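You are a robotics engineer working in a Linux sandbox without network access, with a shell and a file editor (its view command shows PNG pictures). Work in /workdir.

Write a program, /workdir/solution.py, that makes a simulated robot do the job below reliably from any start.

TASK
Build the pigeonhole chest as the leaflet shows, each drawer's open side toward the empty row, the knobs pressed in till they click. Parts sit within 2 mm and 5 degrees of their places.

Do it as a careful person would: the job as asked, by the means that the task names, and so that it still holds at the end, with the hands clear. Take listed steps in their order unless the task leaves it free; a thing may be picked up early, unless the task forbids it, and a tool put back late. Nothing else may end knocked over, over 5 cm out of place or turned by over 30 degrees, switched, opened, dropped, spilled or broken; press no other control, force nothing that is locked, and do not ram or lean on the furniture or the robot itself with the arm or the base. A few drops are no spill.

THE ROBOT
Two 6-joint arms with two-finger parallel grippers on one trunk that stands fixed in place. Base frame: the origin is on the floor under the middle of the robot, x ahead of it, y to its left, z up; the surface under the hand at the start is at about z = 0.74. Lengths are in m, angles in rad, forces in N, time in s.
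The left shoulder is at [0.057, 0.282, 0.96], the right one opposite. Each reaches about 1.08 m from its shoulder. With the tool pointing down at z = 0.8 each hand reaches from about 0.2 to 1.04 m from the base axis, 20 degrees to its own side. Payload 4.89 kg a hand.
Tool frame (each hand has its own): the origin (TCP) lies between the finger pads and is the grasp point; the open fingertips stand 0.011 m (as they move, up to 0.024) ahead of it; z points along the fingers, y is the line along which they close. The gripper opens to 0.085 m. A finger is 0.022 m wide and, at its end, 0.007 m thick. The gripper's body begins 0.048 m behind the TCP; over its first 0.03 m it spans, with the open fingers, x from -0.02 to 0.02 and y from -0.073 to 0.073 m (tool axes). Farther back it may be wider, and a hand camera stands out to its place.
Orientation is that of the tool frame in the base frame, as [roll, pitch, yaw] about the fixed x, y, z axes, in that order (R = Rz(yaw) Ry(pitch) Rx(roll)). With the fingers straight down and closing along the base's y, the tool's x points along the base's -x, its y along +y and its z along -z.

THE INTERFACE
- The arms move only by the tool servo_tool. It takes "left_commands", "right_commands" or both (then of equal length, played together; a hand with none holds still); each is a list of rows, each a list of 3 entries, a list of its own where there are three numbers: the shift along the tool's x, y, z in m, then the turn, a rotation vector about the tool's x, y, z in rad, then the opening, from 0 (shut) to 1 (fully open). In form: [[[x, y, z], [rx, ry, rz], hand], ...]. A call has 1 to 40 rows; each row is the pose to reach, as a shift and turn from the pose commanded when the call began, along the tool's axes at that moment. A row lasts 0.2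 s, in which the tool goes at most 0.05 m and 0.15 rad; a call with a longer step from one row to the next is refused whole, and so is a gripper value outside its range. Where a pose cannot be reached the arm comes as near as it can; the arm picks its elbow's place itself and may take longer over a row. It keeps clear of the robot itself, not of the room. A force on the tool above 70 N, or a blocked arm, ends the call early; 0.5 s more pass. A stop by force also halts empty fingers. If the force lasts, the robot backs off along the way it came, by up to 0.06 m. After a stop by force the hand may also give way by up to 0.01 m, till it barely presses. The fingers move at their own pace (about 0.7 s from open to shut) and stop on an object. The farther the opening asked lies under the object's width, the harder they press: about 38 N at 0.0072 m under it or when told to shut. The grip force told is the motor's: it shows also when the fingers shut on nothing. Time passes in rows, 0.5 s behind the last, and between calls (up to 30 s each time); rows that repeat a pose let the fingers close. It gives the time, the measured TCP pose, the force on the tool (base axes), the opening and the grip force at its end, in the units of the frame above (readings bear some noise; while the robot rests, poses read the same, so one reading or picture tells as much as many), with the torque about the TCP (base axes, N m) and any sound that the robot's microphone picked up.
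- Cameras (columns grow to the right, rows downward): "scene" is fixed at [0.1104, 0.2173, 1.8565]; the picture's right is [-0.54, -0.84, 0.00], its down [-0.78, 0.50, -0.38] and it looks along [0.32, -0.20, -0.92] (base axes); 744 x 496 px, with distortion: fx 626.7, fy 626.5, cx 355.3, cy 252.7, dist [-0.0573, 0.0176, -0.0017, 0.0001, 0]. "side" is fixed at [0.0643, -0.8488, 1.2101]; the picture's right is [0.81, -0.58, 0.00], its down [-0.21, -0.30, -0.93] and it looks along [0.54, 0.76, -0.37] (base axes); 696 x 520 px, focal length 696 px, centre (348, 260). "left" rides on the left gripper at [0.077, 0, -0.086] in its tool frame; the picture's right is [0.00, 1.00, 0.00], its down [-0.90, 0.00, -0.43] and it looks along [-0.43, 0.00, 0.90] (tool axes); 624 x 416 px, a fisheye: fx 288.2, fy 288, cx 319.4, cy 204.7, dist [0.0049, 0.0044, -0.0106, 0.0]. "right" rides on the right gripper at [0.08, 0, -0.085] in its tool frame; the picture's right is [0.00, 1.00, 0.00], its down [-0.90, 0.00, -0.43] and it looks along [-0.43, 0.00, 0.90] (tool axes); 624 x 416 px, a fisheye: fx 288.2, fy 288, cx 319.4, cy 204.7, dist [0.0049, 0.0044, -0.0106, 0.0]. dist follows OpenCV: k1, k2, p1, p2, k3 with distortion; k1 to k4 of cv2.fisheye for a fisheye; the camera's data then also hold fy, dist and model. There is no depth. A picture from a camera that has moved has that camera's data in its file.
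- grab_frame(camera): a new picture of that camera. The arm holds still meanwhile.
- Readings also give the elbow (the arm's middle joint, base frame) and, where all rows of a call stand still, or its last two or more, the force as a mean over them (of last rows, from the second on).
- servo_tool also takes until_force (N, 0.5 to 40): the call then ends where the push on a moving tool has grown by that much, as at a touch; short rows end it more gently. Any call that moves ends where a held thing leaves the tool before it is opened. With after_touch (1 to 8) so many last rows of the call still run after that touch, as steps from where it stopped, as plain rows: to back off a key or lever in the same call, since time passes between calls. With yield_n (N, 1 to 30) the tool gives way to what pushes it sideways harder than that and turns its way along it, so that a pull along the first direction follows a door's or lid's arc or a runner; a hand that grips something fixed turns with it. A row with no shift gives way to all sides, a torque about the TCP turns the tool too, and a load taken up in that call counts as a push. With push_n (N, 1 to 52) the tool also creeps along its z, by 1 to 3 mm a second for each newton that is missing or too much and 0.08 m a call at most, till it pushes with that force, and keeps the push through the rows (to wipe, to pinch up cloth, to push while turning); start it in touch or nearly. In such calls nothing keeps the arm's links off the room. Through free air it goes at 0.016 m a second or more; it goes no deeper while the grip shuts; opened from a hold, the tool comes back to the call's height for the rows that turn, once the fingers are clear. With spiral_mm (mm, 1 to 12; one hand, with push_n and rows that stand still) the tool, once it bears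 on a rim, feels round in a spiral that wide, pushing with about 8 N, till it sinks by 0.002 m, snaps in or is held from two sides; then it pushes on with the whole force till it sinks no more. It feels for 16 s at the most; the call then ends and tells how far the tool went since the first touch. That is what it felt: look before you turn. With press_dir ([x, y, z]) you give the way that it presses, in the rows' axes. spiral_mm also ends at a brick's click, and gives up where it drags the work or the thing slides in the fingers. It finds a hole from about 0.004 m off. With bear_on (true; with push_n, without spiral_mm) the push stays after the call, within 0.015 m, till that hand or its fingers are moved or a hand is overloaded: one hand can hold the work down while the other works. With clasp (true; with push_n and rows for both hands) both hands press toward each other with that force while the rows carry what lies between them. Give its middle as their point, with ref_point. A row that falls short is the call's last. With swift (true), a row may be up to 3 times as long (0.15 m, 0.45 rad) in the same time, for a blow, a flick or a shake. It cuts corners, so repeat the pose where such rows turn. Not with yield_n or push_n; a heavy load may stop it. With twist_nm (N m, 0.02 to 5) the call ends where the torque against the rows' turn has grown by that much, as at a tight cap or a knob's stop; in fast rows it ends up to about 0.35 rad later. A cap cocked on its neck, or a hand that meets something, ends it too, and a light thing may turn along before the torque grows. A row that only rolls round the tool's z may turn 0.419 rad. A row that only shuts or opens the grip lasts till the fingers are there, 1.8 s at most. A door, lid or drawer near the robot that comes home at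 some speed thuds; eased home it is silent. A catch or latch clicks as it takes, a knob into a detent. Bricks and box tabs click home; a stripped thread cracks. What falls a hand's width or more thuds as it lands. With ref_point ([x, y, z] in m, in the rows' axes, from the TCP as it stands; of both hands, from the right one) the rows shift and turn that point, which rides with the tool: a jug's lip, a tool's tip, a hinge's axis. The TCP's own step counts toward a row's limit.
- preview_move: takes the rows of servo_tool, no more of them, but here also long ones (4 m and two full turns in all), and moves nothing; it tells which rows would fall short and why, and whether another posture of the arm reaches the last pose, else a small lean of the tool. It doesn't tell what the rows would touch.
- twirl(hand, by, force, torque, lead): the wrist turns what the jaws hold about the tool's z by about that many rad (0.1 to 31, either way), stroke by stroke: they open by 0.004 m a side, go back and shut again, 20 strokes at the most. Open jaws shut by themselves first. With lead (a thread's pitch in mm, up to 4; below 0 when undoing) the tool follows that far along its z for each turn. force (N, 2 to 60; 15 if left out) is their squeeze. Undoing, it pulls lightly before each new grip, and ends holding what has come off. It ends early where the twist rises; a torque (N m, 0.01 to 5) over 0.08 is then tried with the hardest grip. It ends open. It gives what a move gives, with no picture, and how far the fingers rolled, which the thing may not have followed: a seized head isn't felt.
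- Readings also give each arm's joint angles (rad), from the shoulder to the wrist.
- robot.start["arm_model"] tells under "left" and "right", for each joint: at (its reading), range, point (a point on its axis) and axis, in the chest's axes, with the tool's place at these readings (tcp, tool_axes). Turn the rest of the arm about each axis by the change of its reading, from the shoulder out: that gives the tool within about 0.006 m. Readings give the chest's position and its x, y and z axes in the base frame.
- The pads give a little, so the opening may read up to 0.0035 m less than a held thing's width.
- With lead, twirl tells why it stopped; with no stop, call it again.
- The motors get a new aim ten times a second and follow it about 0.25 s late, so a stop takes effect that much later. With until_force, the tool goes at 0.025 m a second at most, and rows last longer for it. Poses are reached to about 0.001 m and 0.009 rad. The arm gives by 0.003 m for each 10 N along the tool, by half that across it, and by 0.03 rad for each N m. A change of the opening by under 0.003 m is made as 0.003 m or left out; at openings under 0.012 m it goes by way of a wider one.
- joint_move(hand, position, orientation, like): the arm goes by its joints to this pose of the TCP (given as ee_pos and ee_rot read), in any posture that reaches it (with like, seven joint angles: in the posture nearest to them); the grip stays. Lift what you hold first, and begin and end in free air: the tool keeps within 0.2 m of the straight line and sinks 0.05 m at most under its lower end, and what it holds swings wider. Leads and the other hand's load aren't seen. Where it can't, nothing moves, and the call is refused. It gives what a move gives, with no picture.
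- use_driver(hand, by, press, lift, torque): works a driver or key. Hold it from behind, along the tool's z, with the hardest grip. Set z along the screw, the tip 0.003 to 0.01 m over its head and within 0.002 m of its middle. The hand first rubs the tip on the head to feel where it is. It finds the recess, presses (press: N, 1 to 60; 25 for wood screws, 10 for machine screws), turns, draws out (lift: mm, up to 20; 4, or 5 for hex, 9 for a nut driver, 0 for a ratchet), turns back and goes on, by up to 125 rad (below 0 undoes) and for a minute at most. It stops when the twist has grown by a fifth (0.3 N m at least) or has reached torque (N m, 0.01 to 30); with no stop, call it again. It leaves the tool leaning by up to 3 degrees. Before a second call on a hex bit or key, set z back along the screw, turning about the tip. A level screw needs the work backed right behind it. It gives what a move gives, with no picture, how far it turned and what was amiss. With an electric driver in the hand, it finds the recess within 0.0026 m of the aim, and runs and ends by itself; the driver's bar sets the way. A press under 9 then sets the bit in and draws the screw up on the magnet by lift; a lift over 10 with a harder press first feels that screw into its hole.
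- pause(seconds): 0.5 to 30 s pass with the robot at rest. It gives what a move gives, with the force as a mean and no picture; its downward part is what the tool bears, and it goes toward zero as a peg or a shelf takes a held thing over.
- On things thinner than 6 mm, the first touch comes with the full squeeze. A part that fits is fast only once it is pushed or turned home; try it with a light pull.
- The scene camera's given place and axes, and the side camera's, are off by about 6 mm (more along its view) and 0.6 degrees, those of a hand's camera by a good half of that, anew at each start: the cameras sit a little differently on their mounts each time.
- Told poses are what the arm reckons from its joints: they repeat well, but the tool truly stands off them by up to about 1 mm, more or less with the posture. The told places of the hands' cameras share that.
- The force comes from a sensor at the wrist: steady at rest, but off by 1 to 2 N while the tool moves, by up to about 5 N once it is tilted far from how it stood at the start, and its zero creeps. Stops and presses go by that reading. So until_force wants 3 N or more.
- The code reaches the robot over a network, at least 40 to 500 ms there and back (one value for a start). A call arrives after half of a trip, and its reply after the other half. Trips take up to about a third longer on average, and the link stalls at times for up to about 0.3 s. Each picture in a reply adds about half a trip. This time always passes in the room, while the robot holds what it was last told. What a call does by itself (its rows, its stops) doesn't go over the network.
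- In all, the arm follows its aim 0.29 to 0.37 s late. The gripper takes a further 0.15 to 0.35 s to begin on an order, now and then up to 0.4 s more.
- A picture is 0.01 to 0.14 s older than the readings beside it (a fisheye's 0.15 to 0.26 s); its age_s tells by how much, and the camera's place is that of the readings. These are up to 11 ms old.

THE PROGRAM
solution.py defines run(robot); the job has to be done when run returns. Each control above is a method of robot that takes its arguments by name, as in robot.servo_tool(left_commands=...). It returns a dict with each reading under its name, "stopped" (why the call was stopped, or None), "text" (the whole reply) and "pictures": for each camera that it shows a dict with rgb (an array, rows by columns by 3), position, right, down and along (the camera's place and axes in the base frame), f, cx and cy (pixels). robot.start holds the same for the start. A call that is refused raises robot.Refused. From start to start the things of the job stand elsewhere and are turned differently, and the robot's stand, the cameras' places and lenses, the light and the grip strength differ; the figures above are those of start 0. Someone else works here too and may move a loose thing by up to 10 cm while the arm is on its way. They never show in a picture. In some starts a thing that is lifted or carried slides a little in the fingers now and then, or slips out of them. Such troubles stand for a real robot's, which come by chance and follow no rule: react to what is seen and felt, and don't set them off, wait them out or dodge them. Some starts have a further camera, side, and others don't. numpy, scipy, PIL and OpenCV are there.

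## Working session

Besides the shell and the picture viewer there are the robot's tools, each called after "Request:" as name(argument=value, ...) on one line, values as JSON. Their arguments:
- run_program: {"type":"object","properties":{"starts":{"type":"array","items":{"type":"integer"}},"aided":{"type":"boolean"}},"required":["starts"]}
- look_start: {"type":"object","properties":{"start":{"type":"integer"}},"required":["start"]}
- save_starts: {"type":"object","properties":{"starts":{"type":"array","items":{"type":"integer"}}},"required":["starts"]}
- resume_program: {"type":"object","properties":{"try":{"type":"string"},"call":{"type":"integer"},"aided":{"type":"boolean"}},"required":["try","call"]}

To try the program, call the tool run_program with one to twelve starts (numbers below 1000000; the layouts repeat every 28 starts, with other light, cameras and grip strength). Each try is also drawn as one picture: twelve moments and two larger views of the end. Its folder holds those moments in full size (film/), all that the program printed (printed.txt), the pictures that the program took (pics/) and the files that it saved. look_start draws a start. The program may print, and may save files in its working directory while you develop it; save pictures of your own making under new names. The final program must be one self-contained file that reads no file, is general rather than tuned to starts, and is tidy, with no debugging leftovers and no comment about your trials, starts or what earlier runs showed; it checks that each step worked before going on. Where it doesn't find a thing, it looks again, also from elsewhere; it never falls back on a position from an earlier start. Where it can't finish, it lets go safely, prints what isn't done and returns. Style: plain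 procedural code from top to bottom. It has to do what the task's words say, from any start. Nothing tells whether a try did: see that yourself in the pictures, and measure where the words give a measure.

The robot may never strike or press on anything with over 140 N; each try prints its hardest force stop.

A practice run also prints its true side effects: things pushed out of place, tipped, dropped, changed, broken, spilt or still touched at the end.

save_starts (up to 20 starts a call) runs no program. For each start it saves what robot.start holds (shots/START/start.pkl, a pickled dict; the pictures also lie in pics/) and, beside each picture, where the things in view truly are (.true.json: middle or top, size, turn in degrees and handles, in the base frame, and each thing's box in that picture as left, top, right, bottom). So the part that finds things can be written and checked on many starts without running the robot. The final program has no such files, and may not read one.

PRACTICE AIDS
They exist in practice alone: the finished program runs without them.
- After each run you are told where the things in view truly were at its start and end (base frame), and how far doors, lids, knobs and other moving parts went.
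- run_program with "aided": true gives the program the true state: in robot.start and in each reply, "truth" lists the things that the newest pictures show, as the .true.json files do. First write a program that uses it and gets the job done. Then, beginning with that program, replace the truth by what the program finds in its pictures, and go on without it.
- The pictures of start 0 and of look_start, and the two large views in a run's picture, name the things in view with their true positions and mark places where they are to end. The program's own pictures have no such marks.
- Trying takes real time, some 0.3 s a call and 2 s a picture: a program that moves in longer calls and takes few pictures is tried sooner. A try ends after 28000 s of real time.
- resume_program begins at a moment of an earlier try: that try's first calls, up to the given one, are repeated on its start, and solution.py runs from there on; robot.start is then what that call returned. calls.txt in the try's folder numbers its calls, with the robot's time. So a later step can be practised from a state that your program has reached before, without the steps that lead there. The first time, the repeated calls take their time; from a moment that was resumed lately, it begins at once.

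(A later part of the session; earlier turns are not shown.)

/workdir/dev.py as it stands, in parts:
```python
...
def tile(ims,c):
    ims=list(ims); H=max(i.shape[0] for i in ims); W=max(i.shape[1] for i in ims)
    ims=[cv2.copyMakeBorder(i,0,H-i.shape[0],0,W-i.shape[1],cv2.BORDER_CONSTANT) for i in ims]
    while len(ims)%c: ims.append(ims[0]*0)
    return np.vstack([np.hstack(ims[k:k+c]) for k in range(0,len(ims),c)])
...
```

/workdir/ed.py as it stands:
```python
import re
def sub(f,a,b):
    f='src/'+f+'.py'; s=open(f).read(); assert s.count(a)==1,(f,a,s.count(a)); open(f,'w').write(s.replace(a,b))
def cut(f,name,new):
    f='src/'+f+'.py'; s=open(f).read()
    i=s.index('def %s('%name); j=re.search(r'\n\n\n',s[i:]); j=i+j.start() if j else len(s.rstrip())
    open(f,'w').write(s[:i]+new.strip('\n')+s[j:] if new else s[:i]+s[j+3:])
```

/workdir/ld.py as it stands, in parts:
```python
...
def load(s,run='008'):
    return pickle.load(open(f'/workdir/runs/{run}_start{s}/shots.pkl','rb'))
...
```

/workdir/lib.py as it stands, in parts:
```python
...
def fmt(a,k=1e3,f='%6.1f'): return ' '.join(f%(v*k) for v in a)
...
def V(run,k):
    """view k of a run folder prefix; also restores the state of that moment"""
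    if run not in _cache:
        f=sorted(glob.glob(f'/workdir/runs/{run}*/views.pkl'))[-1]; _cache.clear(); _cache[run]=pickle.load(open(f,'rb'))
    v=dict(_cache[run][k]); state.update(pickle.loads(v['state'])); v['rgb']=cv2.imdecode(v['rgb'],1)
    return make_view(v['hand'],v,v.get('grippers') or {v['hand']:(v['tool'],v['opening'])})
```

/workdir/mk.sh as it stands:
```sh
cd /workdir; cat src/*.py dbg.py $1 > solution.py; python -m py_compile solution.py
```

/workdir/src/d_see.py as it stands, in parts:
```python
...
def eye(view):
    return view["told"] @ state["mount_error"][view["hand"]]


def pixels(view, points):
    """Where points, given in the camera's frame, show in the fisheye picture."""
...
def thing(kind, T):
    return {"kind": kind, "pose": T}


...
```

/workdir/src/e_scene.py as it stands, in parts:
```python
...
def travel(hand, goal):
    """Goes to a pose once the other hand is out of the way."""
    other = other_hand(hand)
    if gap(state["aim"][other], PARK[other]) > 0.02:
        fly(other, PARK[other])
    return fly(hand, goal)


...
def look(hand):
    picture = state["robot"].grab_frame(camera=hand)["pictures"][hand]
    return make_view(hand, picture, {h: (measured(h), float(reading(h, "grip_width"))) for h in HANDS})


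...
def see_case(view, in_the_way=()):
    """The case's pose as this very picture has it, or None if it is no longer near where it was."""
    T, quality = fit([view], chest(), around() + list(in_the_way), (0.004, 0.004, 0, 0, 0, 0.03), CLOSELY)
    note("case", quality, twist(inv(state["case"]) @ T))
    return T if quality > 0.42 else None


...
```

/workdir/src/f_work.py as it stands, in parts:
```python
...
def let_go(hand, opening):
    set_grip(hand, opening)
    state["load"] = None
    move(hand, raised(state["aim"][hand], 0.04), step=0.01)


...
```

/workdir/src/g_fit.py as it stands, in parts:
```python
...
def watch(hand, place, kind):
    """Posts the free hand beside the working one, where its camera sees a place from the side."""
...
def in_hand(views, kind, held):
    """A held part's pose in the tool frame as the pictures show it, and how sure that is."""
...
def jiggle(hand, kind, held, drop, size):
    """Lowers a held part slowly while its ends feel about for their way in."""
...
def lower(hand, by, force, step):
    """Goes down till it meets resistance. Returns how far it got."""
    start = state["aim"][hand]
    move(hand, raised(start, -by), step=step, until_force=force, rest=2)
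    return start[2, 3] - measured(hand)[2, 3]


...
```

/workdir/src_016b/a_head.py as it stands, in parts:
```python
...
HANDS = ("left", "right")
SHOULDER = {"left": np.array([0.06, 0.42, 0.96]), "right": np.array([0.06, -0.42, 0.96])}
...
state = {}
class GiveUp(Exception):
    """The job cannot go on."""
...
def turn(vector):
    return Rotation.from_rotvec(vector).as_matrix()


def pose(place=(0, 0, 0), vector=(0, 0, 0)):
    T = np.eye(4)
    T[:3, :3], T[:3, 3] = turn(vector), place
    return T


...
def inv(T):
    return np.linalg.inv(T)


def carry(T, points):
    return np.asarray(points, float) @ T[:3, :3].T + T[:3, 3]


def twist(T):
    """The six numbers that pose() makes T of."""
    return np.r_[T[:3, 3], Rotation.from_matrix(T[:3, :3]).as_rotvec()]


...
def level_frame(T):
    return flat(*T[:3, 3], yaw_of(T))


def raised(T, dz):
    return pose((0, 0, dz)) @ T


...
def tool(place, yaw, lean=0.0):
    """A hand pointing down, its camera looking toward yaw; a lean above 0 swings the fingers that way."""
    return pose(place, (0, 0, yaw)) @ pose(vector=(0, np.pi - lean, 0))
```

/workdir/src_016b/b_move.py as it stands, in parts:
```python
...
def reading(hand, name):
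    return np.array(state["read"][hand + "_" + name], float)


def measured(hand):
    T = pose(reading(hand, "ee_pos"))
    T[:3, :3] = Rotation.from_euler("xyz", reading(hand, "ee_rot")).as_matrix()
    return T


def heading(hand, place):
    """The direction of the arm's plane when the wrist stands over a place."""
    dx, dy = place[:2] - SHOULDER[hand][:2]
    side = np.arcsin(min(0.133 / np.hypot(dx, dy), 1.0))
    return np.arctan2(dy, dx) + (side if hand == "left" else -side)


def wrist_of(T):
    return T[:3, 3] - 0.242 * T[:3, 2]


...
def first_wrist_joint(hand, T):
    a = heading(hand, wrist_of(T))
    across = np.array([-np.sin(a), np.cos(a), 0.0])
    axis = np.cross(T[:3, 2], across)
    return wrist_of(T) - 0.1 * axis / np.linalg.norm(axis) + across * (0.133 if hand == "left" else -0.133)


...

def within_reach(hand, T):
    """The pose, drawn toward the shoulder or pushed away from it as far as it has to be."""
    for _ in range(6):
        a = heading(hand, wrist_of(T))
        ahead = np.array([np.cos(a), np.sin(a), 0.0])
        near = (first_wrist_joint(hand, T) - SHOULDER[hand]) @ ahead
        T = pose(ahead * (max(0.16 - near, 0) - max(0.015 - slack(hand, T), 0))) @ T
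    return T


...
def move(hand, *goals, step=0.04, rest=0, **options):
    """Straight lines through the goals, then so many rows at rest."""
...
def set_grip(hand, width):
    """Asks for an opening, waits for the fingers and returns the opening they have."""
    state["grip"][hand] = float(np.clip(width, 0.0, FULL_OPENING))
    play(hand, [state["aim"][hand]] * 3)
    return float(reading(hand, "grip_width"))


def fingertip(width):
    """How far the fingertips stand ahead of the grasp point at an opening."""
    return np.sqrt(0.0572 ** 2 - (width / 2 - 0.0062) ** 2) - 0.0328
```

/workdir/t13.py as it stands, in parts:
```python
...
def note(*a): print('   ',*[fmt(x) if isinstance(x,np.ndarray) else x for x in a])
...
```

```bash
cd /workdir && grep -E "knob|SOUND|pushed" runs/018_start130/log.txt | grep -v "stock\|hover" | tail -42 | cut -c1-170; grep -h "PRESSED knob" runs/018_start*/log.txt | awk '{print $5,$6,$7,$8}' | sort -k2 -n | awk '{printf "%s;", $0}' | cut -c1-1800
```

```text
1086 v138 SOUND ['heard: snap']
1089 v138 pushed [-5.60 2.00 23.60] -1.763
1092 v138 PRESSED knob 25 -1.363  snap
1093 v138 PLAN knob left 3.619 [0.48 0.38 0.75 0.14 0.24 -1.00] [-0.01 0.00 0.02 2.85 -0.00 1.32]
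1149 v145 OFF knob [-0.2 0.1 1.0 -0.9 7.0 -15.0] [-0.3 0.0 0.5 0.1 -11.8 -2.8] 0.9433
1152 v145 down knob 1.937 [-0.40 -0.10 1.10]
1163 v145 SOUND ['heard: snap']
1166 v145 pushed [-3.80 -0.40 24.10] -1.463
1169 v145 PRESSED knob 25 -1.063  snap
1170 v145 PLAN knob right 2.794 [0.70 0.25 0.75 0.06 0.26 -0.14] [-0.01 0.00 0.02 2.85 -0.00 1.32]
1181 v146 PLAN knob right 2.745 [0.34 0.07 0.75 -0.17 0.23 1.39] [-0.01 0.00 0.02 2.85 -0.00 1.32]
1234 v153 OFF knob [-1.9 0.1 1.0 -0.6 31.9 5.0] [0.0 0.0 1.2 -0.1 -29.8 5.0] 0.7875
1236 v153 down knob 1.791 [0.40 -0.80 4.30]
1249 v153 SOUND ['heard: snap']
1251 v153 pushed [-2.00 -1.80 23.70] -1.063
1254 v153 PRESSED knob 25 -0.863  snap
1256 v153 relocate knob left [0.70 0.25 0.75 0.00 0.00 -0.23] [0.00 0.00 0.02 0.00 3.14 0.00] [0.78 0.27 0.75 -0.00 -0.00 -2.09]
1300 v155 PLAN knob left 3.611 [0.78 0.27 0.75 0.00 0.00 -2.08] [-0.01 0.00 0.02 2.85 -0.00 1.32]
1352 v166 OFF knob [1.1 -1.4 2.3 7.2 -2.2 6.5] [0.2 0.1 -1.1 0.6 17.9 2.5] 1.414
1354 v166 down knob 3.522 [-0.30 1.80 5.30]
1367 v166 SOUND ['heard: snap']
1369 v166 pushed [-3.90 0.50 23.70] -1.763
1372 v166 PRESSED knob 25 -1.063  snap
1373 v166 relocate knob right [0.40 0.12 0.75 -0.13 0.25 1.14] [-0.00 -0.00 0.02 -0.59 3.09 0.00] [0.45 -0.24 0.75 -0.00 -0.00 -2.62]
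1425 v168 relocate knob left [0.46 0.17 0.75 0.00 0.00 -0.74] [0.01 -0.00 0.02 -1.13 2.93 0.00] [0.51 0.39 0.75 0.00 0.00 2.09]
1474 v170 PLAN knob left 3.344 [0.51 0.39 0.75 -0.00 0.00 2.63] [-0.01 0.00 0.02 2.85 -0.00 1.32]
1520 v177 OFF knob [0.2 -0.0 1.2 20.3 0.9 3.5] [-0.1 -0.0 0.5 -0.3 13.4 -7.3] 1.196
1522 v177 down knob 1.214 [-1.30 1.10 2.10]
1535 v177 SOUND ['heard: snap']
1537 v177 pushed [-3.70 1.00 24.10] -1.663
1540 v177 PRESSED knob 25 -1.063  snap
1542 v177 relocate knob right [0.45 -0.24 0.75 0.29 0.15 -2.16] [0.00 -0.00 0.02 -3.14 0.00 0.00] [0.45 -0.24 0.75 0.00 0.00 3.14]
1581 v179 PLAN knob right 3.701 [0.45 -0.24 0.75 0.00 -0.00 3.00] [-0.01 0.00 0.02 2.85 -0.00 1.32]
1629 v190 OFF knob [1.2 1.3 0.5 20.9 -38.4 -5.5] [0.1 -0.1 -0.4 -0.7 27.5 -6.4] -0.008524
1632 v190 down knob 0.2558 [0.50 -0.50 1.40]
1646 v190 pushed [0.80 2.50 23.90] -2.863
1649 v190 PRESSED knob 25 -2.063 
1656 v190 pushed [-0.20 1.40 33.50] -3.063
1658 v190 PRESSED knob 35 -2.263 
1665 v190 pushed [-0.70 0.80 47.50] -3.463
1668 v190 PRESSED knob 48 -2.163 
1670 v190 GIVEUP a knob does not sit right
25 -2.263 snap ;35 -2.263  ;25 -2.163 snap ;48 -2.163  ;25 -2.063  ;25 -2.063 snap ;25 -2.063 snap ;25 -1.963 snap ;25 -1.563 snap ;25 -1.563 snap ;25 -1.563 snap ;25 -1.463 snap ;25 -1.463 snap ;25 -1.363 snap ;25 -1.363 snap ;25 -1.363 snap ;25 -1.363 snap ;25 -1.263 snap ;25 -1.263 snap ;25 -1.263 snap ;25 -1.263 snap ;25 -1.263 snap ;25 -1.263 snap ;25 -1.263 snap ;25 -1.263 snap ;25 -1.263 snap ;25 -1.263 snap ;25 -1.263 snap ;25 -1.263 snap ;25 -1.163 snap ;25 -1.163 snap ;25 -1.163 snap ;25 -1.163 snap ;25 -1.163 snap ;25 -1.163 snap ;25 -1.163 snap ;25 -1.063 snap ;25 -1.063 snap ;25 -1.063 snap ;25 -1.063 snap ;25 -1.063 snap ;25 -1.063 snap ;25 -1.063 snap ;25 -1.063 snap ;25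 -1.063 snap ;25 -1.063 snap ;25 -1.063 snap ;25 -1.063 snap ;25 -1.063 snap ;25 -0.963 snap ;25 -0.963 snap ;25 -0.963 snap ;25 -0.963 snap ;25 -0.963 snap ;25 -0.963 snap ;25 -0.963 snap ;25 -0.963 snap ;25 -0.963 snap ;25 -0.963 snap ;25 -0.963 snap ;25 -0.963 snap ;25 -0.863 snap ;25 -0.863 snap ;25 -0.863 snap ;25 -0.863 snap ;25 -0.763 snap ;25 -0.763 snap ;25 -0.763 snap ;25 -0.763 snap ;25 -0.763 snap ;25 -0.663 snap ;25 -0.663 snap ;25 -0.663 snap ;
```

View /workdir/runs/018_start130/film.png

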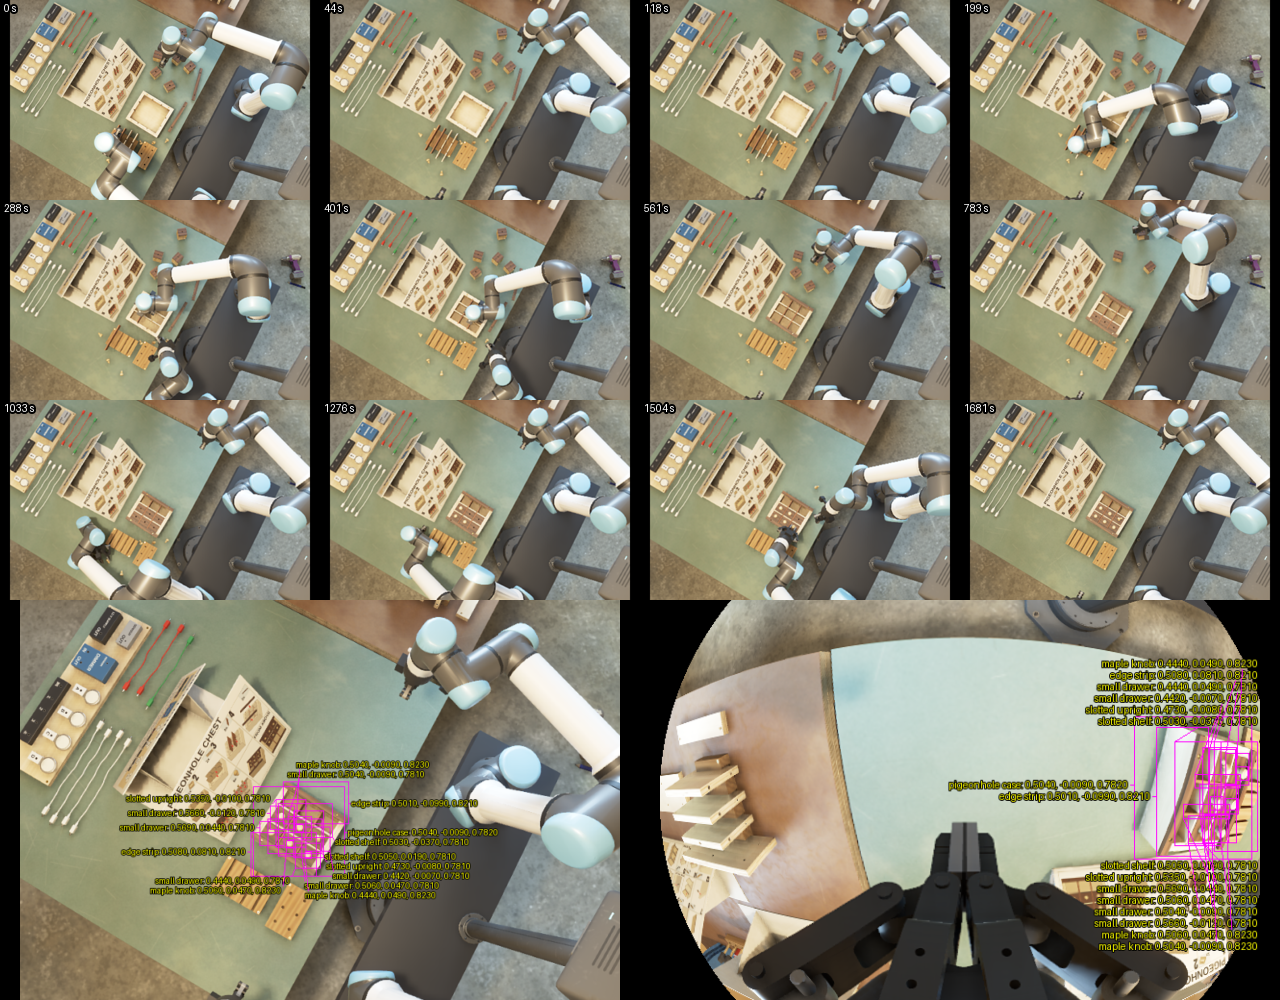

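```bash
cd /workdir && grep -n . runs/018_start130/calls.txt | sed -n '608,632p' | tr '\n' ';'; grep grab_frame runs/018_start130/calls.txt | sed -n '189p'; cat > sc_click.py <<'EOF'
def scenario():
    robot=state["robot"]
    g=robot.grab_frame
    def gf(**k):
        r=g(**k); note("GRAB", r["text"][-300:] if "heard" in r["text"] else "-"); return r
    class R:
        def __getattr__(s,n): return gf if n=="grab_frame" else getattr(robot,n)
    state["robot"]=R()
    hand="right"; kind="knob"; held=inv(state["load"]["grip"]["tool"])@pose(vector=(0,0,0))
    r=robot.grab_frame(camera="right"); note("TEXT", r["text"]); note(list(r.keys()))
    jiggle(hand, kind, held, 0.0025, 0.0012); note("jig",reading(hand,"wrist_force"))
    note("low",1000*lower(hand, 0.005, 4, 0.001),reading(hand,"wrist_force"))
    look("right"); look("left")
    state["to do"]=[]
    raise GiveUp("x")
def free_hands(): pass
def fly(*a): pass
EOF
```

```text
608:608 1613.4 s servo_tool;609:609 1613.6 s grab_frame;610:610 1613.9 s grab_frame;611:611 1615.9 s servo_tool;612:612 1616.1 s grab_frame;613:613 1616.4 s grab_frame;614:614 1618.0 s servo_tool;615:615 1626.8 s servo_tool;616:616 1629.3 s servo_tool;617:617 1629.5 s grab_frame;618:618 1629.8 s grab_frame;619:619 1631.8 s servo_tool;620:620 1633.6 s servo_tool;621:621 1635.5 s servo_tool;622:622 1637.3 s servo_tool;623:623 1643.4 s servo_tool;624:624 1645.9 s servo_tool;625:625 1647.4 s servo_tool;626:626 1648.7 s servo_tool;627:627 1650.2 s servo_tool;628:628 1653.1 s servo_tool;629:629 1655.5 s servo_tool;630:630 1657.0 s servo_tool;631:631 1658.4 s servo_tool;632:632 1659.9 s servo_tool;613 1616.4 s grab_frame
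```

```bash
cd /workdir && cat > solution.py <<'EOF'
def run(robot):
    print(robot.start["text"][-420:]); print(list(robot.start.keys()))
    for c in ("right","left"):
        print("--",robot.grab_frame(camera=c)["text"][-300:])
    print("--",robot.pause(seconds=0.5)["text"][-100:])
EOF
```

```text
(no output)
```

Request:
resume_program(try="018_start130", call=616)

```text
start 130: the program ran to its end; ended at 1631 s after 3 calls; force stops 0; side effects: pigeon knob4 is still touched; picture: runs/019_start130/film.png
truly, at the start (base frame, m): pigeonhole case middle [0.504, -0.01, 0.782], turned 178.0 degrees; slotted shelf middle [0.51, 0.22, 0.781], turned -90.0 degrees; slotted shelf middle [0.55, 0.22, 0.781], turned -90.0 degrees; slotted upright middle [0.59, 0.22, 0.781], turned -90.0 degrees; slotted upright middle [0.63, 0.22, 0.781], turned -90.0 degrees; small drawer middle [0.484, -0.221, 0.775], turned -120.0 degrees; small drawer middle [0.581, -0.566, 0.775], turned -142.0 degrees; small drawer middle [0.525, -0.403, 0.775], turned 77.0 degrees; small drawer middle [0.6, -0.254, 0.775], turned 70.0 degrees; small drawer middle [0.641, -0.358, 0.775], turned 13.0 degrees; small drawer middle [0.432, -0.39, 0.775], turned -110.0 degrees; edge strip middle [0.348, -0.084, 0.745], turned -92.0 degrees; edge strip middle [0.339, -0.328, 0.745], turned -77.0 degrees; maple knob middle [0.338, 0.079, 0.75], turned 78.0 degrees; maple knob middle [0.471, 0.163, 0.75], turned -38.0 degrees; maple knob middle [0.713, 0.245, 0.75], turned -13.0 degrees
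truly, at the end (base frame, m): pigeonhole case middle [0.504, -0.009, 0.782], turned 178.0 degrees; slotted shelf middle [0.505, 0.019, 0.781], turned 178.0 degrees; slotted shelf middle [0.503, -0.037, 0.781], turned 178.0 degrees; slotted upright middle [0.535, -0.01, 0.781], turned -92.0 degrees; slotted upright middle [0.473, -0.008, 0.781], turned -93.0 degrees; small drawer middle [0.569, 0.044, 0.781], turned -2.0 degrees; small drawer middle [0.443, -0.006, 0.781], turned -2.0 degrees; small drawer middle [0.444, 0.049, 0.781], turned -2.0 degrees; small drawer middle [0.506, 0.047, 0.781], turned -3.0 degrees; small drawer middle [0.504, -0.009, 0.781], turned -2.0 degrees; small drawer middle [0.566, -0.011, 0.781], turned -2.0 degrees; edge strip middle [0.5, -0.098, 0.821], turned 178.0 degrees; edge strip middle [0.508, 0.081, 0.821], turned -2.0 degrees; maple knob middle [0.506, 0.047, 0.823], turned -139.0 degrees; maple knob middle [0.444, 0.049, 0.823], turned 94.0 degrees; maple knob middle [0.504, -0.009, 0.823], turned 106.0 degrees
force: [0.5, -0.4, 1.3]
right_mean force: [0.46, -0.48, 1.31]
right_torque: [0.03, 0.04, -0.03]
right_grip_width: 0.0199
right_gripper_force: 26.9
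right_joint angles: [0.552, 0.318, 0.0, 2.145, 2.709, 1.499, -0.213]
right_elbow: [0.17, -0.345, 1.364]
right joints allow a turn about the tool's z of: [3.142, -2.793]
chest position: [0.0001, 0.0002, 0.9599]
chest axes: [[1.0, 0.0, 0.0], [0.0, 1.0, 0.0], [0.0, 0.0, 1.0]]
['stopped', 'text', 'time_s', 'left_ee_pos', 'left_ee_rot', 'left_wrist_force', 'left_mean force', 'left_torque', 'left_grip_width', 'left_gripper_force', 'left_joint angles', 'left_elbow', 'right_ee_pos', 'right_ee_rot', 'right_wrist_force', 'right_mean force', 'right_torque', 'right_grip_width', 'right_gripper_force', 'right_joint angles', 'right_elbow', "right joints allow a turn about the tool's z of", 'chest position', 'chest axes', 'pictures', 'arm_model']
-- taken
-- taken
-- t position: [0.0001, 0.0002, 0.9599]
chest axes: [[1.0, 0.0, 0.0], [0.0, 1.0, 0.0], [0.0, 0.0, 1.0]]
```

```bash
cd /workdir && grep -h -A1 "snap'\]" runs/01[68]_start*/log.txt | grep -v "SOUND\|^--" | awk '{print $3}' | sort | uniq -c; grep -h "OFF knob" runs/01[68]_start*/log.txt | awk '{print $NF}' | sort -n | awk '{printf "%s ", $0}' | cut -c1-300; echo; grep -h "down knob" runs/01[68]_start*/log.txt | awk '{print $5 "/" $8}' | sort -n | tr -d ']' | awk '{printf "%s ", $0}'
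cat > sc_pull.py <<'EOF'
def scenario():
    state["aim"]={h:measured(h) for h in HANDS}
    hand="right"
    for xy in ((0.442,-0.007),(0.504,-0.009)):
        state["grip"][hand]=0.03
        T=tool((*xy,0.826),0.0)@pose((0,0,-fingertip(0.02)))
        travel(hand,raised(T,0.04)); move(hand,T,step=0.004,until_force=4,rest=2)
        note("closed",set_grip(hand,0.0),reading(hand,"wrist_force"))
        move(hand,raised(state["aim"][hand],0.02),step=0.002,rest=4); note("lifted",reading(hand,"wrist_force"))
        watch(hand,np.array([*xy,0.83]),"knob"); look("left"); look(hand)
        move(hand,raised(state["aim"][hand],-0.02),step=0.002,until_force=4,rest=2)
        let_go(hand,0.03)
    state["to do"]=[]
EOF
python rs.py 018_start130 190 sc_pull.py
```

```text
    108 pushed
-0.7716 -0.6651 -0.4856 -0.2982 -0.2283 -0.2078 -0.2006 -0.1911 -0.008524 0.06648 0.08101 0.08796 0.1673 0.1912 0.2163 0.2303 0.2331 0.2554 0.2555 0.2597 0.2732 0.2919 0.3588 0.3609 0.3685 0.3688 0.4583 0.4596 0.4901 0.5135 0.5751 0.645 0.6455 0.6516 0.6729 0.7271 0.7336 0.7422 0.7504 0.769 0.7875 0

0.007786/-0.20 0.1072/-0.10 0.2416/0.80 0.248/1.20 0.2558/1.40 0.4581/3.40 0.491/1.30 0.6538/1.70 0.663/3.60 0.7053/-0.10 0.7057/2.10 0.7598/2.90 0.8632/2.70 0.8951/2.90 0.9545/2.90 0.9674/2.20 0.9973/0.70 1.006/-0.60 1.036/0.30 1.054/0.10 1.08/3.10 1.114/3.10 1.162/5.20 1.178/0.50 1.214/2.10 1.235/0.40 1.236/0.60 1.239/2.30 1.248/2.00 1.259/1.30 1.262/0.30 1.311/-0.80 1.314/-1.40 1.319/0.10 1.319/1.40 1.357/1.30 1.395/1.70 1.425/0.30 1.427/1.80 1.439/1.80 1.443/0.60 1.464/2.30 1.489/2.60 1.492/0.90 1.548/3.00 1.562/2.60 1.619/0.70 1.635/3.70 1.658/2.20 1.684/2.40 1.689/1.00 1.722/2.90 1.736/3.70 1.743/-1.10 1.744/2.40 1.754/1.70 1.778/1.70 1.786/2.20 1.788/3.60 1.791/4.30 1.81/2.10 1.815/2.10 1.824/2.30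 1.842/2.20 1.868/2.90 1.874/3.10 1.898/1.40 1.901/0.60 1.903/2.60 1.937/1.10 1.942/3.20 1.967/1.90 2.014/1.40 2.043/2.80 2.047/1.90 2.05/4.80 2.113/3.00 2.116/4.00 2.134/6.30 2.158/2.10 2.179/0.40 2.363/7.30 2.434/2.80 2.442/4.20 2.454/0.30 2.456/3.60 2.496/4.20 2.527/3.10 2.531/2.70 2.615/5.80 2.645/-2.60 2.676/3.00 2.761/5.20 2.767/4.00 2.786/2.30 2.833/1.40 2.852/3.10 2.986/3.80 3.077/3.70 3.14/4.70 3.233/3.80 3.347/2.80 3.522/5.30 3.539/2.90 3.63/3.70 3.811/4.70 3.83/3.30 4.144/4.10 4.196/2.60 call 618
```

Request:
resume_program(try="018_start130", call=639)

```text
start 130: the program ran to its end; ended at 1754 s after 24 calls; force stops 0; side effects: none; picture: runs/020_start130/film.png
truly, at the start (base frame, m): pigeonhole case middle [0.504, -0.01, 0.782], turned 178.0 degrees; slotted shelf middle [0.51, 0.22, 0.781], turned -90.0 degrees; slotted shelf middle [0.55, 0.22, 0.781], turned -90.0 degrees; slotted upright middle [0.59, 0.22, 0.781], turned -90.0 degrees; slotted upright middle [0.63, 0.22, 0.781], turned -90.0 degrees; small drawer middle [0.484, -0.221, 0.775], turned -120.0 degrees; small drawer middle [0.581, -0.566, 0.775], turned -142.0 degrees; small drawer middle [0.525, -0.403, 0.775], turned 77.0 degrees; small drawer middle [0.6, -0.254, 0.775], turned 70.0 degrees; small drawer middle [0.641, -0.358, 0.775], turned 13.0 degrees; small drawer middle [0.432, -0.39, 0.775], turned -110.0 degrees; edge strip middle [0.348, -0.084, 0.745], turned -92.0 degrees; edge strip middle [0.339, -0.328, 0.745], turned -77.0 degrees; maple knob middle [0.338, 0.079, 0.75], turned 78.0 degrees; maple knob middle [0.471, 0.163, 0.75], turned -38.0 degrees; maple knob middle [0.713, 0.245, 0.75], turned -13.0 degrees
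truly, at the end (base frame, m): pigeonhole case middle [0.504, -0.009, 0.782], turned 178.0 degrees; slotted shelf middle [0.505, 0.019, 0.781], turned 178.0 degrees; slotted shelf middle [0.503, -0.037, 0.781], turned 178.0 degrees; slotted upright middle [0.535, -0.01, 0.781], turned -92.0 degrees; slotted upright middle [0.473, -0.008, 0.781], turned -92.0 degrees; small drawer middle [0.569, 0.044, 0.781], turned -2.0 degrees; small drawer middle [0.442, -0.007, 0.781], turned -2.0 degrees; small drawer middle [0.444, 0.049, 0.781], turned -2.0 degrees; small drawer middle [0.506, 0.047, 0.781], turned -2.0 degrees; small drawer middle [0.504, -0.01, 0.781], turned -3.0 degrees; small drawer middle [0.566, -0.012, 0.781], turned -2.0 degrees; edge strip middle [0.501, -0.099, 0.821], turned 178.0 degrees; edge strip middle [0.508, 0.081, 0.821], turned -2.0 degrees; maple knob middle [0.506, 0.047, 0.823], turned -139.0 degrees; maple knob middle [0.444, 0.049, 0.823], turned 94.0 degrees; maple knob middle [0.504, -0.01, 0.823], turned 106.0 degrees
```

```bash
cd /workdir && cat runs/020_start130/log.txt; cat t16.py | head -20; python t16.py 020_start130 0 2
```

```text
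1692 v-1 closed 0 [0.50 1.80 19.80]
1692 v-1 HALT  stopped in row 7 (right hand): the held thing left the tool; the commanded pose is now the measured one
1694 v-1 lifted [-0.10 0.40 1.20]
1723 v1 closed 0.0199 [-0.20 0.50 1.60]
1726 v1 lifted [0.00 0.70 0.40]
1742 v3 DONE
from lib import *
run=sys.argv[1]; ims=[]
for k in map(int,sys.argv[2:]):
    v=V(run,k); im=v['rgb'][...,::-1].copy(); cv2.putText(im,str(k),(5,20),0,0.7,(0,255,255),2); ims.append(im)
cv2.imwrite('v/a.png',tile(ims,3 if len(ims)>4 else 2))
```

View /workdir/v/a.png

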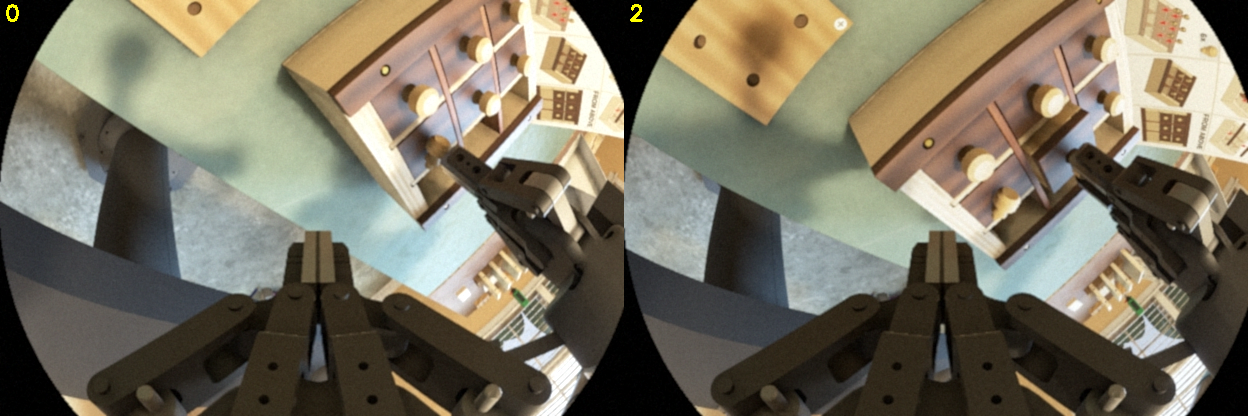

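```bash
cd /workdir && sed -n '/^1581/,/^1613/p' runs/018_start130/log.txt | cut -c1-150; cat > t27.py <<'EOF'
from lib import *
run=sys.argv[1]; c=np.array(list(map(float,sys.argv[2].split(',')))); r=float(sys.argv[3]); ims=[]
for k in map(int,sys.argv[4:]):
    v=V(run,k); p=carry(inv(eye(v)),c[None]); uv=pixels(v,p)[0]; s=int(r/np.linalg.norm(p)*v['f'])
    im=cv2.getRectSubPix(v['rgb'][...,::-1].copy(),(2*s,2*s),tuple(map(float,uv))); im=cv2.resize(im,(380,380),interpolation=cv2.INTER_CUBIC)
    cv2.putText(im,str(k),(5,20),0,0.7,(0,255,255),2); ims.append(im)
cv2.imwrite('v/a.png',tile(ims,4))
EOF
python t27.py 018_start130 0.442,-0.007,0.835 0.035 181 183 187 189 182 184 188 190; ls runs/018_start130/film
```

```text
1581 v179 stock knob 1 0.61(450,-240)
1581 v179 PLAN knob right 3.701 [0.45 -0.24 0.75 0.00 -0.00 3.00] [-0.01 0.00 0.02 2.85 -0.00 1.32]
1587 v180 hover knob 0.4885 0.5766 1 [-0.4 0.4 0.7 13.4 270.9 100.4]
1594 v180 closed 0.0199 27.5 [-0.80 1.10 2.40]
1608 v182 case 0.5552 [1.3 1.5 -1.2 3.6 -3.1 4.0]
1608 v182 case 0.6873 [-0.1 -0.8 0.0 -3.4 -6.8 -3.3]
1608 v182   in hand 0.2336 [0.7 -1.1 1.5 21.7 -83.7 -1.4 -0.8] [105, 52]
1608 v182   in hand 0.2697 [1.4 -0.9 2.5 36.1 -189.2 -8.5 0.4] [97, 56]
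1608 v182   in hand 0.2456 [1.4 -0.9 2.4 28.3 -169.3 -5.9 0.3] [101, 55]
1608 v182 off [3.4 -1.6 16.7 -36.0 -184.4 -13.6]
1611 v184 case 0.6009 [0.3 -0.5 -1.2 4.0 -4.2 -0.1]
1611 v184 case 0.6954 [-1.3 -2.3 0.1 -3.1 -7.5 -7.2]
1611 v184   in hand 0.2755 [-1.0 -0.6 1.2 -13.5 14.8 5.9 0.5] [108, 47]
1611 v184   in hand 0.2737 [-1.0 -0.6 1.1 -8.6 13.8 4.5 0.2] [108, 47]
1611 v184   in hand 0.274 [-0.9 -0.6 1.2 -14.1 1.3 6.1 0.4] [105, 47]
1611 v184 off [0.7 0.3 -1.2 14.7 20.8 -5.4]
1613 v186 case 0.6012 [0.1 0.3 -0.8 3.8 -5.4 -0.5]
00_0s.png
01_44s.png
02_118s.png
03_199s.png
04_288s.png
05_401s.png
06_561s.png
07_783s.png
08_1033s.png
09_1276s.png
10_1504s.png
11_1681s.png
```

View /workdir/v/a.png

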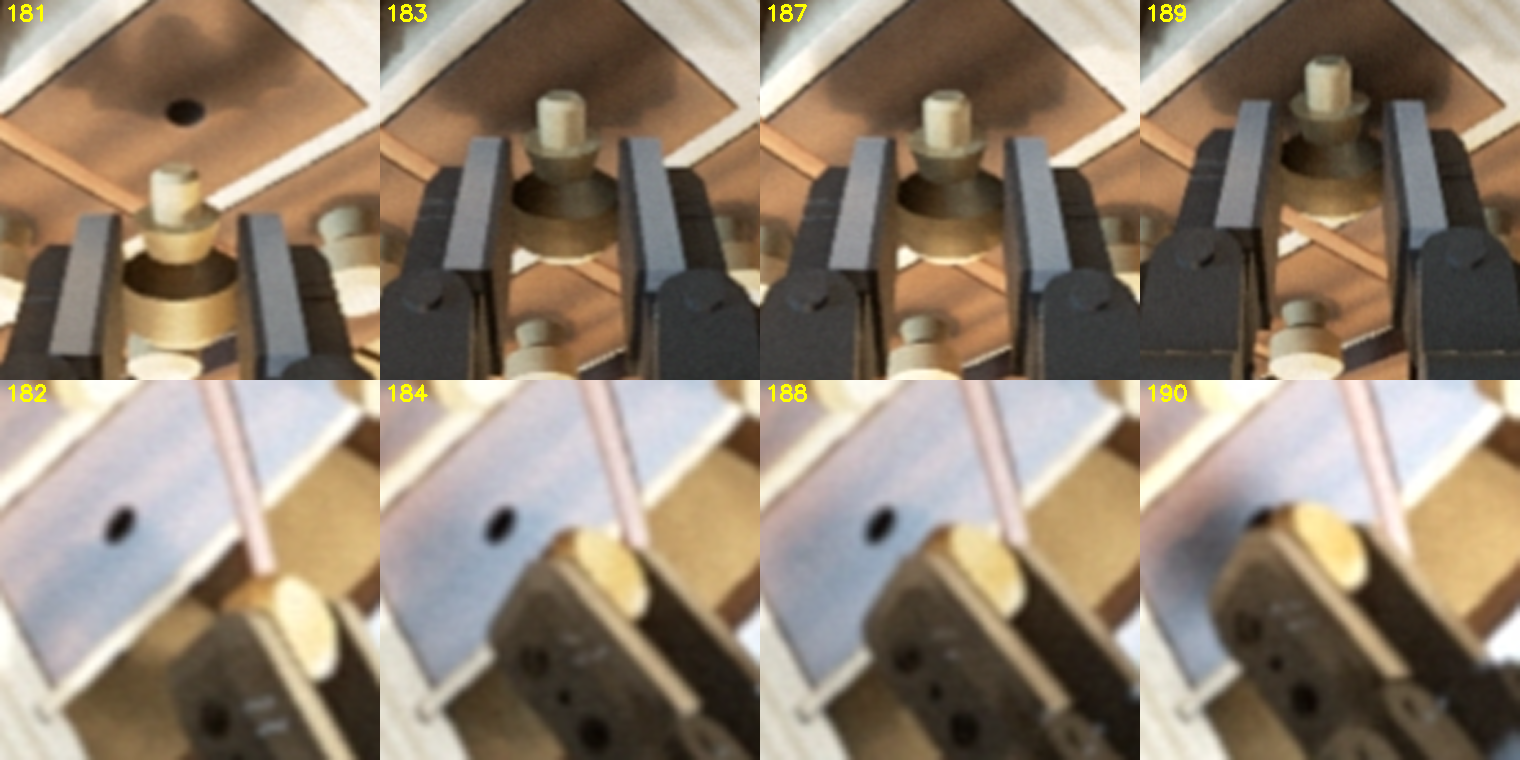

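```bash
cd /workdir && python - <<'EOF'
from ed import *
sub('b_move','''def within_reach(hand, T):''','''def arm_balls(hand, T):
    """Balls along the arm when the tool is at a pose: the middle and the radius of each."""
    shoulder, joint, a = SHOULDER[hand], first_wrist_joint(hand, T), heading(hand, wrist_of(T))
    inward = 0.135 * np.array([np.sin(a), -np.cos(a), 0.0]) * (1 if hand == "left" else -1)
    span = np.linalg.norm(joint - shoulder)
    bend = np.arccos(min((0.425 ** 2 - 0.392 ** 2 + span ** 2) / (2 * 0.425 * span), 1.0))
    elbow = shoulder + turn(bend * np.array([np.sin(a), -np.cos(a), 0.0])) @ (joint - shoulder) * 0.425 / span
    chain = [shoulder, shoulder + inward, elbow + inward, elbow, joint, joint + inward, wrist_of(T)]
    chain += list(carry(T, [(0, 0, -0.1), (0.08, 0, -0.1), (0, 0, -0.07), (0, 0, 0.01)]))
    balls = np.c_[chain, (0.08, 0.085, 0.075, 0.07, 0.06, 0.06, 0.06, 0.055, 0.035, 0.07, 0.03)]
    return np.linspace(balls[:-1], balls[1:], 7).reshape(-1, 4)


def apart(hand, T, other):
    """How far an arm at a pose stays from the other arm's balls."""
    own = arm_balls(hand, T)
    return (np.linalg.norm(own[:, None, :3] - other[:, :3], axis=2) - own[:, 3:] - other[:, 3]).min()


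def within_reach(hand, T):''')
EOF
cat > t28.py <<'EOF'
from lib import *
st=pickle.load(open('shots/0/start.pkl','rb')); state['read']=st
for h in HANDS: print(arm_balls(h,measured(h)).reshape(7,-1,4)[0,3], st[h+'_elbow'])
def G(run):
    vs=pickle.load(open(glob.glob(f'runs/{run}*/views.pkl')[-1],'rb'))
    return [(k,apart('left',v['grippers']['left'][0],arm_balls('right',v['grippers']['right'][0]))) for k,v in enumerate(vs)]
for s in (121,126,128,112,114,120,130):
    g=G('018_start%d'%s); print(s,' '.join('%d:%.0f'%(k,1e3*d) for k,d in g if d<0.06 and k%2==0))
EOF
python t28.py
```

```text
[0.09775863 0.41905532 1.38331831 0.07      ] [0.0981, 0.412, 1.383]
[ 0.13630739 -0.4035868   1.37777122  0.07      ] [0.135, -0.3971, 1.378]
121 34:58 36:59 40:58 64:58 66:59 68:60 126:41 128:39 130:40 132:42 134:40 136:39 138:-14 140:48 142:2 144:2 146:2 148:2 150:2 152:2 154:-61 156:-33 158:-30 160:6 162:1 164:2 174:40 176:38 178:38 180:25 184:45 186:44 188:44 190:44 198:35 200:34 202:35 208:40 210:37 212:36 214:37
126 46:58 52:56 54:59 66:-26 68:-29 70:-29 72:-29 74:-29 76:-29 78:-29 110:56 112:58 114:58 116:59 120:57 122:60 128:57 130:59 136:57 138:58 140:60 154:54 156:53 158:53 160:52 162:54 164:55 170:54 172:52 174:52 180:-32 186:47 188:44 190:44 192:43 196:53 198:52 200:52 202:52 204:55 206:52 208:52 210:52 212:57 214:57 216:57 222:54 224:52 226:51
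128 72:58 74:59 76:60 80:58 88:59 90:60 92:60 104:59 106:59 108:59 112:59 114:60 128:53 130:49 132:50 134:50 136:53 138:53 140:53 144:53 146:51 148:51 150:53 152:52 154:52 156:26 158:-40 160:-40 162:-40 164:-40 166:-40 168:-40 170:-40 178:52 180:53 182:53 186:54 188:53 190:51 192:53 194:53 196:53
112 52:34 126:40 128:39 130:38 132:48 134:45 136:45 138:-21 144:47 146:46 148:46 150:47 152:47 154:46 156:47 158:-20 166:47 168:46 170:44 172:46 174:46 178:45 180:45 182:45
114 60:58 62:54 108:50 110:51 112:51 124:47 126:46 128:46 130:46 132:48 134:48 136:46 138:48 140:48 146:47 148:45 150:45 152:47 154:46 156:47 162:48 164:46 166:46 168:47 172:46 174:43 176:45 178:45
120 58:55 60:51 128:47 130:47 132:47 134:47 136:47 138:47 144:45 146:45 148:44 150:44 154:40 156:38 158:39 164:48 166:46 168:46 170:46 172:47 174:46 176:46 180:45 182:45 184:45
130 60:27 70:37 72:40 74:41 140:45 142:44 144:44 148:44 150:43 152:43 158:49 160:48 162:50 164:49 166:48 182:40 184:39 186:40 188:36 190:36
```

```bash
cd /workdir && python - <<'EOF'
import glob,re,collections,numpy as np
Q=collections.defaultdict(list)
for f in sorted(glob.glob('runs/01[68]_start*/log.txt')):
    kind=None; cur=[]
    for l in open(f):
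        w=l.split()
        if 'PLAN' in l: kind=w[3]
        if 'in hand' in l: cur.append(float(w[4]))
        elif cur and (' off ' in l or ' OFF ' in l): Q[kind,w[2]].append((max(cur),f[5:17],w[1])); cur=[]
for k,v in Q.items():
    v.sort(); q=np.array([a[0] for a in v]); print(k,len(v),np.percentile(q,[0,1,3,10,50]).round(2),[(round(a,2),b[9:],c) for a,b,c in v[:9]])
EOF
cat > t29.py <<'EOF'
from lib import *
import lib
run,k=sys.argv[1],int(sys.argv[2])
v0=V(run,k); v1=V(run,k+1); grip=state['load']['grip']; one=state['load']['part']
held=inv(grip['tool'])@inv(level_frame(one['pose']))@one['pose']
case,fs=(see_case(v,[thing('knob',v0['tool']@held)]) for v in (v0,v1)); v1['told']=case@inv(fs)@v1['told']
pads=pose((0,0,fingertip(0.02)-0.008)); ims=[]
for a in (-1.2,-0.9,-0.6,-0.3,0,0.3,0.6,0.9,1.2):
    P=pose(held[:3,3]); h=P@pose(vector=(0,a,0))@inv(P)@held
    t=time.time(); H,q=in_hand([v0,v1],'knob',h); print(a,round(q,2),fmt(twist(inv(P)@H@inv(held)@P)),'%.1fs'%(time.time()-t))
EOF
python t29.py 018_start130 181; python t29.py 018_start130 141
```

```text
('shelf', 'off') 111 [0.43 0.45 0.45 0.49 0.57] [(0.43, '114', 'v24'), (0.45, '118', 'v33'), (0.45, '91/', 'v27'), (0.45, '114', 'v22'), (0.45, '114', 'v29'), (0.45, '123', 'v20'), (0.46, '85/', 'v31'), (0.47, '114', 'v20'), (0.48, '126', 'v20')]
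('shelf', 'OFF') 44 [0.45 0.47 0.5  0.52 0.59] [(0.45, '121', 'v24'), (0.5, '120', 'v24'), (0.51, '123', 'v26'), (0.51, '121', 'v31'), (0.52, '114', 'v33'), (0.53, '112', 'v26'), (0.53, '118', 'v30'), (0.53, '105', 'v37'), (0.54, '114', 'v26')]
('upright', 'off') 102 [0.44 0.44 0.46 0.5  0.59] [(0.44, '88/', 'v47'), (0.44, '88/', 'v45'), (0.45, '88/', 'v43'), (0.46, '120', 'v43'), (0.46, '121', 'v43'), (0.47, '118', 'v51'), (0.48, '94/', 'v38'), (0.49, '120', 'v45'), (0.49, '120', 'v41')]
('upright', 'OFF') 42 [0.45 0.46 0.49 0.53 0.61] [(0.45, '114', 'v49'), (0.48, '88/', 'v49'), (0.51, '121', 'v38'), (0.53, '121', 'v45'), (0.53, '118', 'v55'), (0.53, '120', 'v47'), (0.54, '130', 'v44'), (0.54, '91/', 'v38'), (0.55, '126', 'v57')]
('strip', 'off') 98 [0.54 0.55 0.62 0.69 0.75] [(0.54, '126', 'v67'), (0.55, '91/', 'v57'), (0.61, '129', 'v59'), (0.62, '127', 'v61'), (0.65, '114', 'v61'), (0.65, '89/', 'v60'), (0.67, '120', 'v59'), (0.67, '121', 'v52'), (0.68, '123', 'v71')]
('strip', 'OFF') 40 [0.61 0.62 0.64 0.69 0.76] [(0.61, '130', 'v68'), (0.63, '91/', 'v59'), (0.67, '129', 'v61'), (0.68, '114', 'v63'), (0.69, '89/', 'v62'), (0.71, '114', 'v56'), (0.71, '87/', 'v58'), (0.72, '127', 'v65'), (0.72, '97/', 'v58')]
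('drawer', 'off') 274 [0.17 0.39 0.43 0.47 0.57] [(0.17, '120', 'v93'), (0.35, '114', 'v111'), (0.38, '121', 'v93'), (0.4, '94/', 'v115'), (0.41, '124', 'v87'), (0.41, '114', 'v103'), (0.41, '124', 'v85'), (0.42, '126', 'v123'), (0.43, '114', 'v87')]
('drawer', 'OFF') 119 [0.35 0.38 0.41 0.46 0.57] [(0.35, '124', 'v89'), (0.38, '114', 'v89'), (0.39, '118', 'v122'), (0.4, '127', 'v122'), (0.41, '121', 'v95'), (0.42, '126', 'v107'), (0.43, '120', 'v117'), (0.44, '120', 'v109'), (0.46, '112', 'v99')]
('knob', 'off') 312 [0.27 0.31 0.39 0.44 0.52] [(0.27, '130', 'v182'), (0.28, '130', 'v184'), (0.29, '130', 'v186'), (0.3, '130', 'v188'), (0.35, '105', 'v199'), (0.38, '123', 'v172'), (0.38, '123', 'v151'), (0.38, '127', 'v135'), (0.38, '118', 'v175')]
('knob', 'OFF') 119 [0.42 0.45 0.47 0.52 0.59] [(0.42, '130', 'v190'), (0.44, '129', 'v149'), (0.47, '120', 'v170'), (0.47, '129', 'v142'), (0.48, '123', 'v174'), (0.49, '87/', 'v201'), (0.5, '126', 'v165'), (0.5, '121', 'v137'), (0.5, '118', 'v152')]
-1.2 0.26    0.6   -1.1    1.8   18.0 -1235.5    5.0 0.1s
-0.9 0.19    1.8   -1.2    1.1    0.9 -752.5    2.9 0.1s
-0.6 0.22    0.8   -0.9    2.1    8.6 -470.4    0.7 0.1s
-0.3 0.26    1.0   -0.9    1.6   37.2 -188.7   -8.9 0.1s
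0 0.27    1.1   -0.9    1.6   36.1 -189.2   -8.5 0.1s
0.3 0.25    0.3   -1.1    1.9    2.0   93.9    5.1 0.1s
0.6 0.42    0.2   -1.0    2.3   11.3  992.7   -9.4 0.1s
0.9 0.46    0.3   -1.1    2.4   14.4 1056.8  -11.9 0.1s
1.2 0.47    0.3   -1.1    2.2   17.0 1056.4  -19.0 0.1s
-1.2 0.26   -1.9    0.0   -0.3    0.8 -1194.8    0.1 0.1s
-0.9 0.09    2.0   -0.0   -1.3   -3.0 -867.3    0.2 0.1s
-0.6 0.07    5.1   -0.0   -2.8    0.7 -656.9   -0.0 0.1s
-0.3 0.09    0.7   -0.1   -3.2    7.3 -459.4   -1.0 0.1s
0 0.21   -7.2    0.0  -13.6   -2.7  -53.7    1.1 0.1s
0.3 0.2   -6.3    0.0   -9.0    1.7  838.3   -2.7 0.1s
0.6 0.5   -4.9    0.5   -5.7   -6.8  598.6    3.6 0.1s
0.9 0.04    2.3    0.3   -3.5   -7.6  885.5    7.7 0.1s
1.2 0.08    0.8    0.3   -3.7   -2.4 1200.2    3.1 0.1s
```

```bash
cd /workdir && grep -E " v9[1-7] " runs/018_start120/log.txt | cut -c1-140 | head -24; python t27.py 018_start120 0.61,0.093,0.87 0.11 92 93 94 95
```

```text
 792 v91 hover drawer 0.8311 0.8311 1 [0.0 -1.1 -0.1 0.0 0.0 -5.7]
 800 v91 closed 0.0551 34.4 [1.40 -0.10 2.30]
 813 v93 case 0.6745 [0.5 -0.2 -0.6 4.7 -2.1 -5.1]
 813 v93 case 0.6619 [0.1 0.9 -1.7 5.7 4.9 1.4]
 813 v93   in hand 0.09507 [1.2 -1.0 -0.4 -1.1 1.9 1.7 -0.4] [97, 94]
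 813 v93   in hand 0.1662 [7.0 -0.1 12.2 -0.5 -93.8 5.6 -0.1] [104, 109]
 813 v93   in hand 0.1711 [1.1 -0.8 22.1 -0.6 23.7 6.7 -0.4] [111, 112]
 813 v93 off [-1.5 0.7 6.5 4.9 -93.8 -1.8]
 815 v95 case 0.6577 [-0.3 0.0 -0.2 5.1 1.8 -0.2]
 815 v95 case 0.6922 [-0.4 1.1 -1.8 5.8 3.3 5.8]
 815 v95   in hand 0.2086 [-0.7 0.5 2.4 -0.4 34.6 2.8 -0.1] [104, 110]
 815 v95   in hand 0.2386 [-6.0 -0.4 12.5 -0.5 5.5 -1.3 0.0] [103, 107]
 815 v95   in hand 0.5968 [-6.8 -0.9 17.6 -0.9 107.6 3.3 -0.8] [110, 111]
 815 v95 off [-1.3 -0.9 -17.4 -1.6 109.1 -3.9]
 818 v97 case 0.7192 [-0.0 -0.0 -0.2 6.4 0.2 -0.4]
 818 v97 case 0.6888 [-0.2 1.3 -1.9 6.3 3.7 6.5]
 818 v97   in hand 0.6131 [0.1 0.0 -0.0 -0.8 -6.6 1.7 -0.7] [106, 109]
 818 v97 off [-0.2 -0.0 0.7 2.5 3.0 -5.2]
 829 v97 jiggled [1.40 0.40 -0.50] [-0.08 0.17 -0.01]
```

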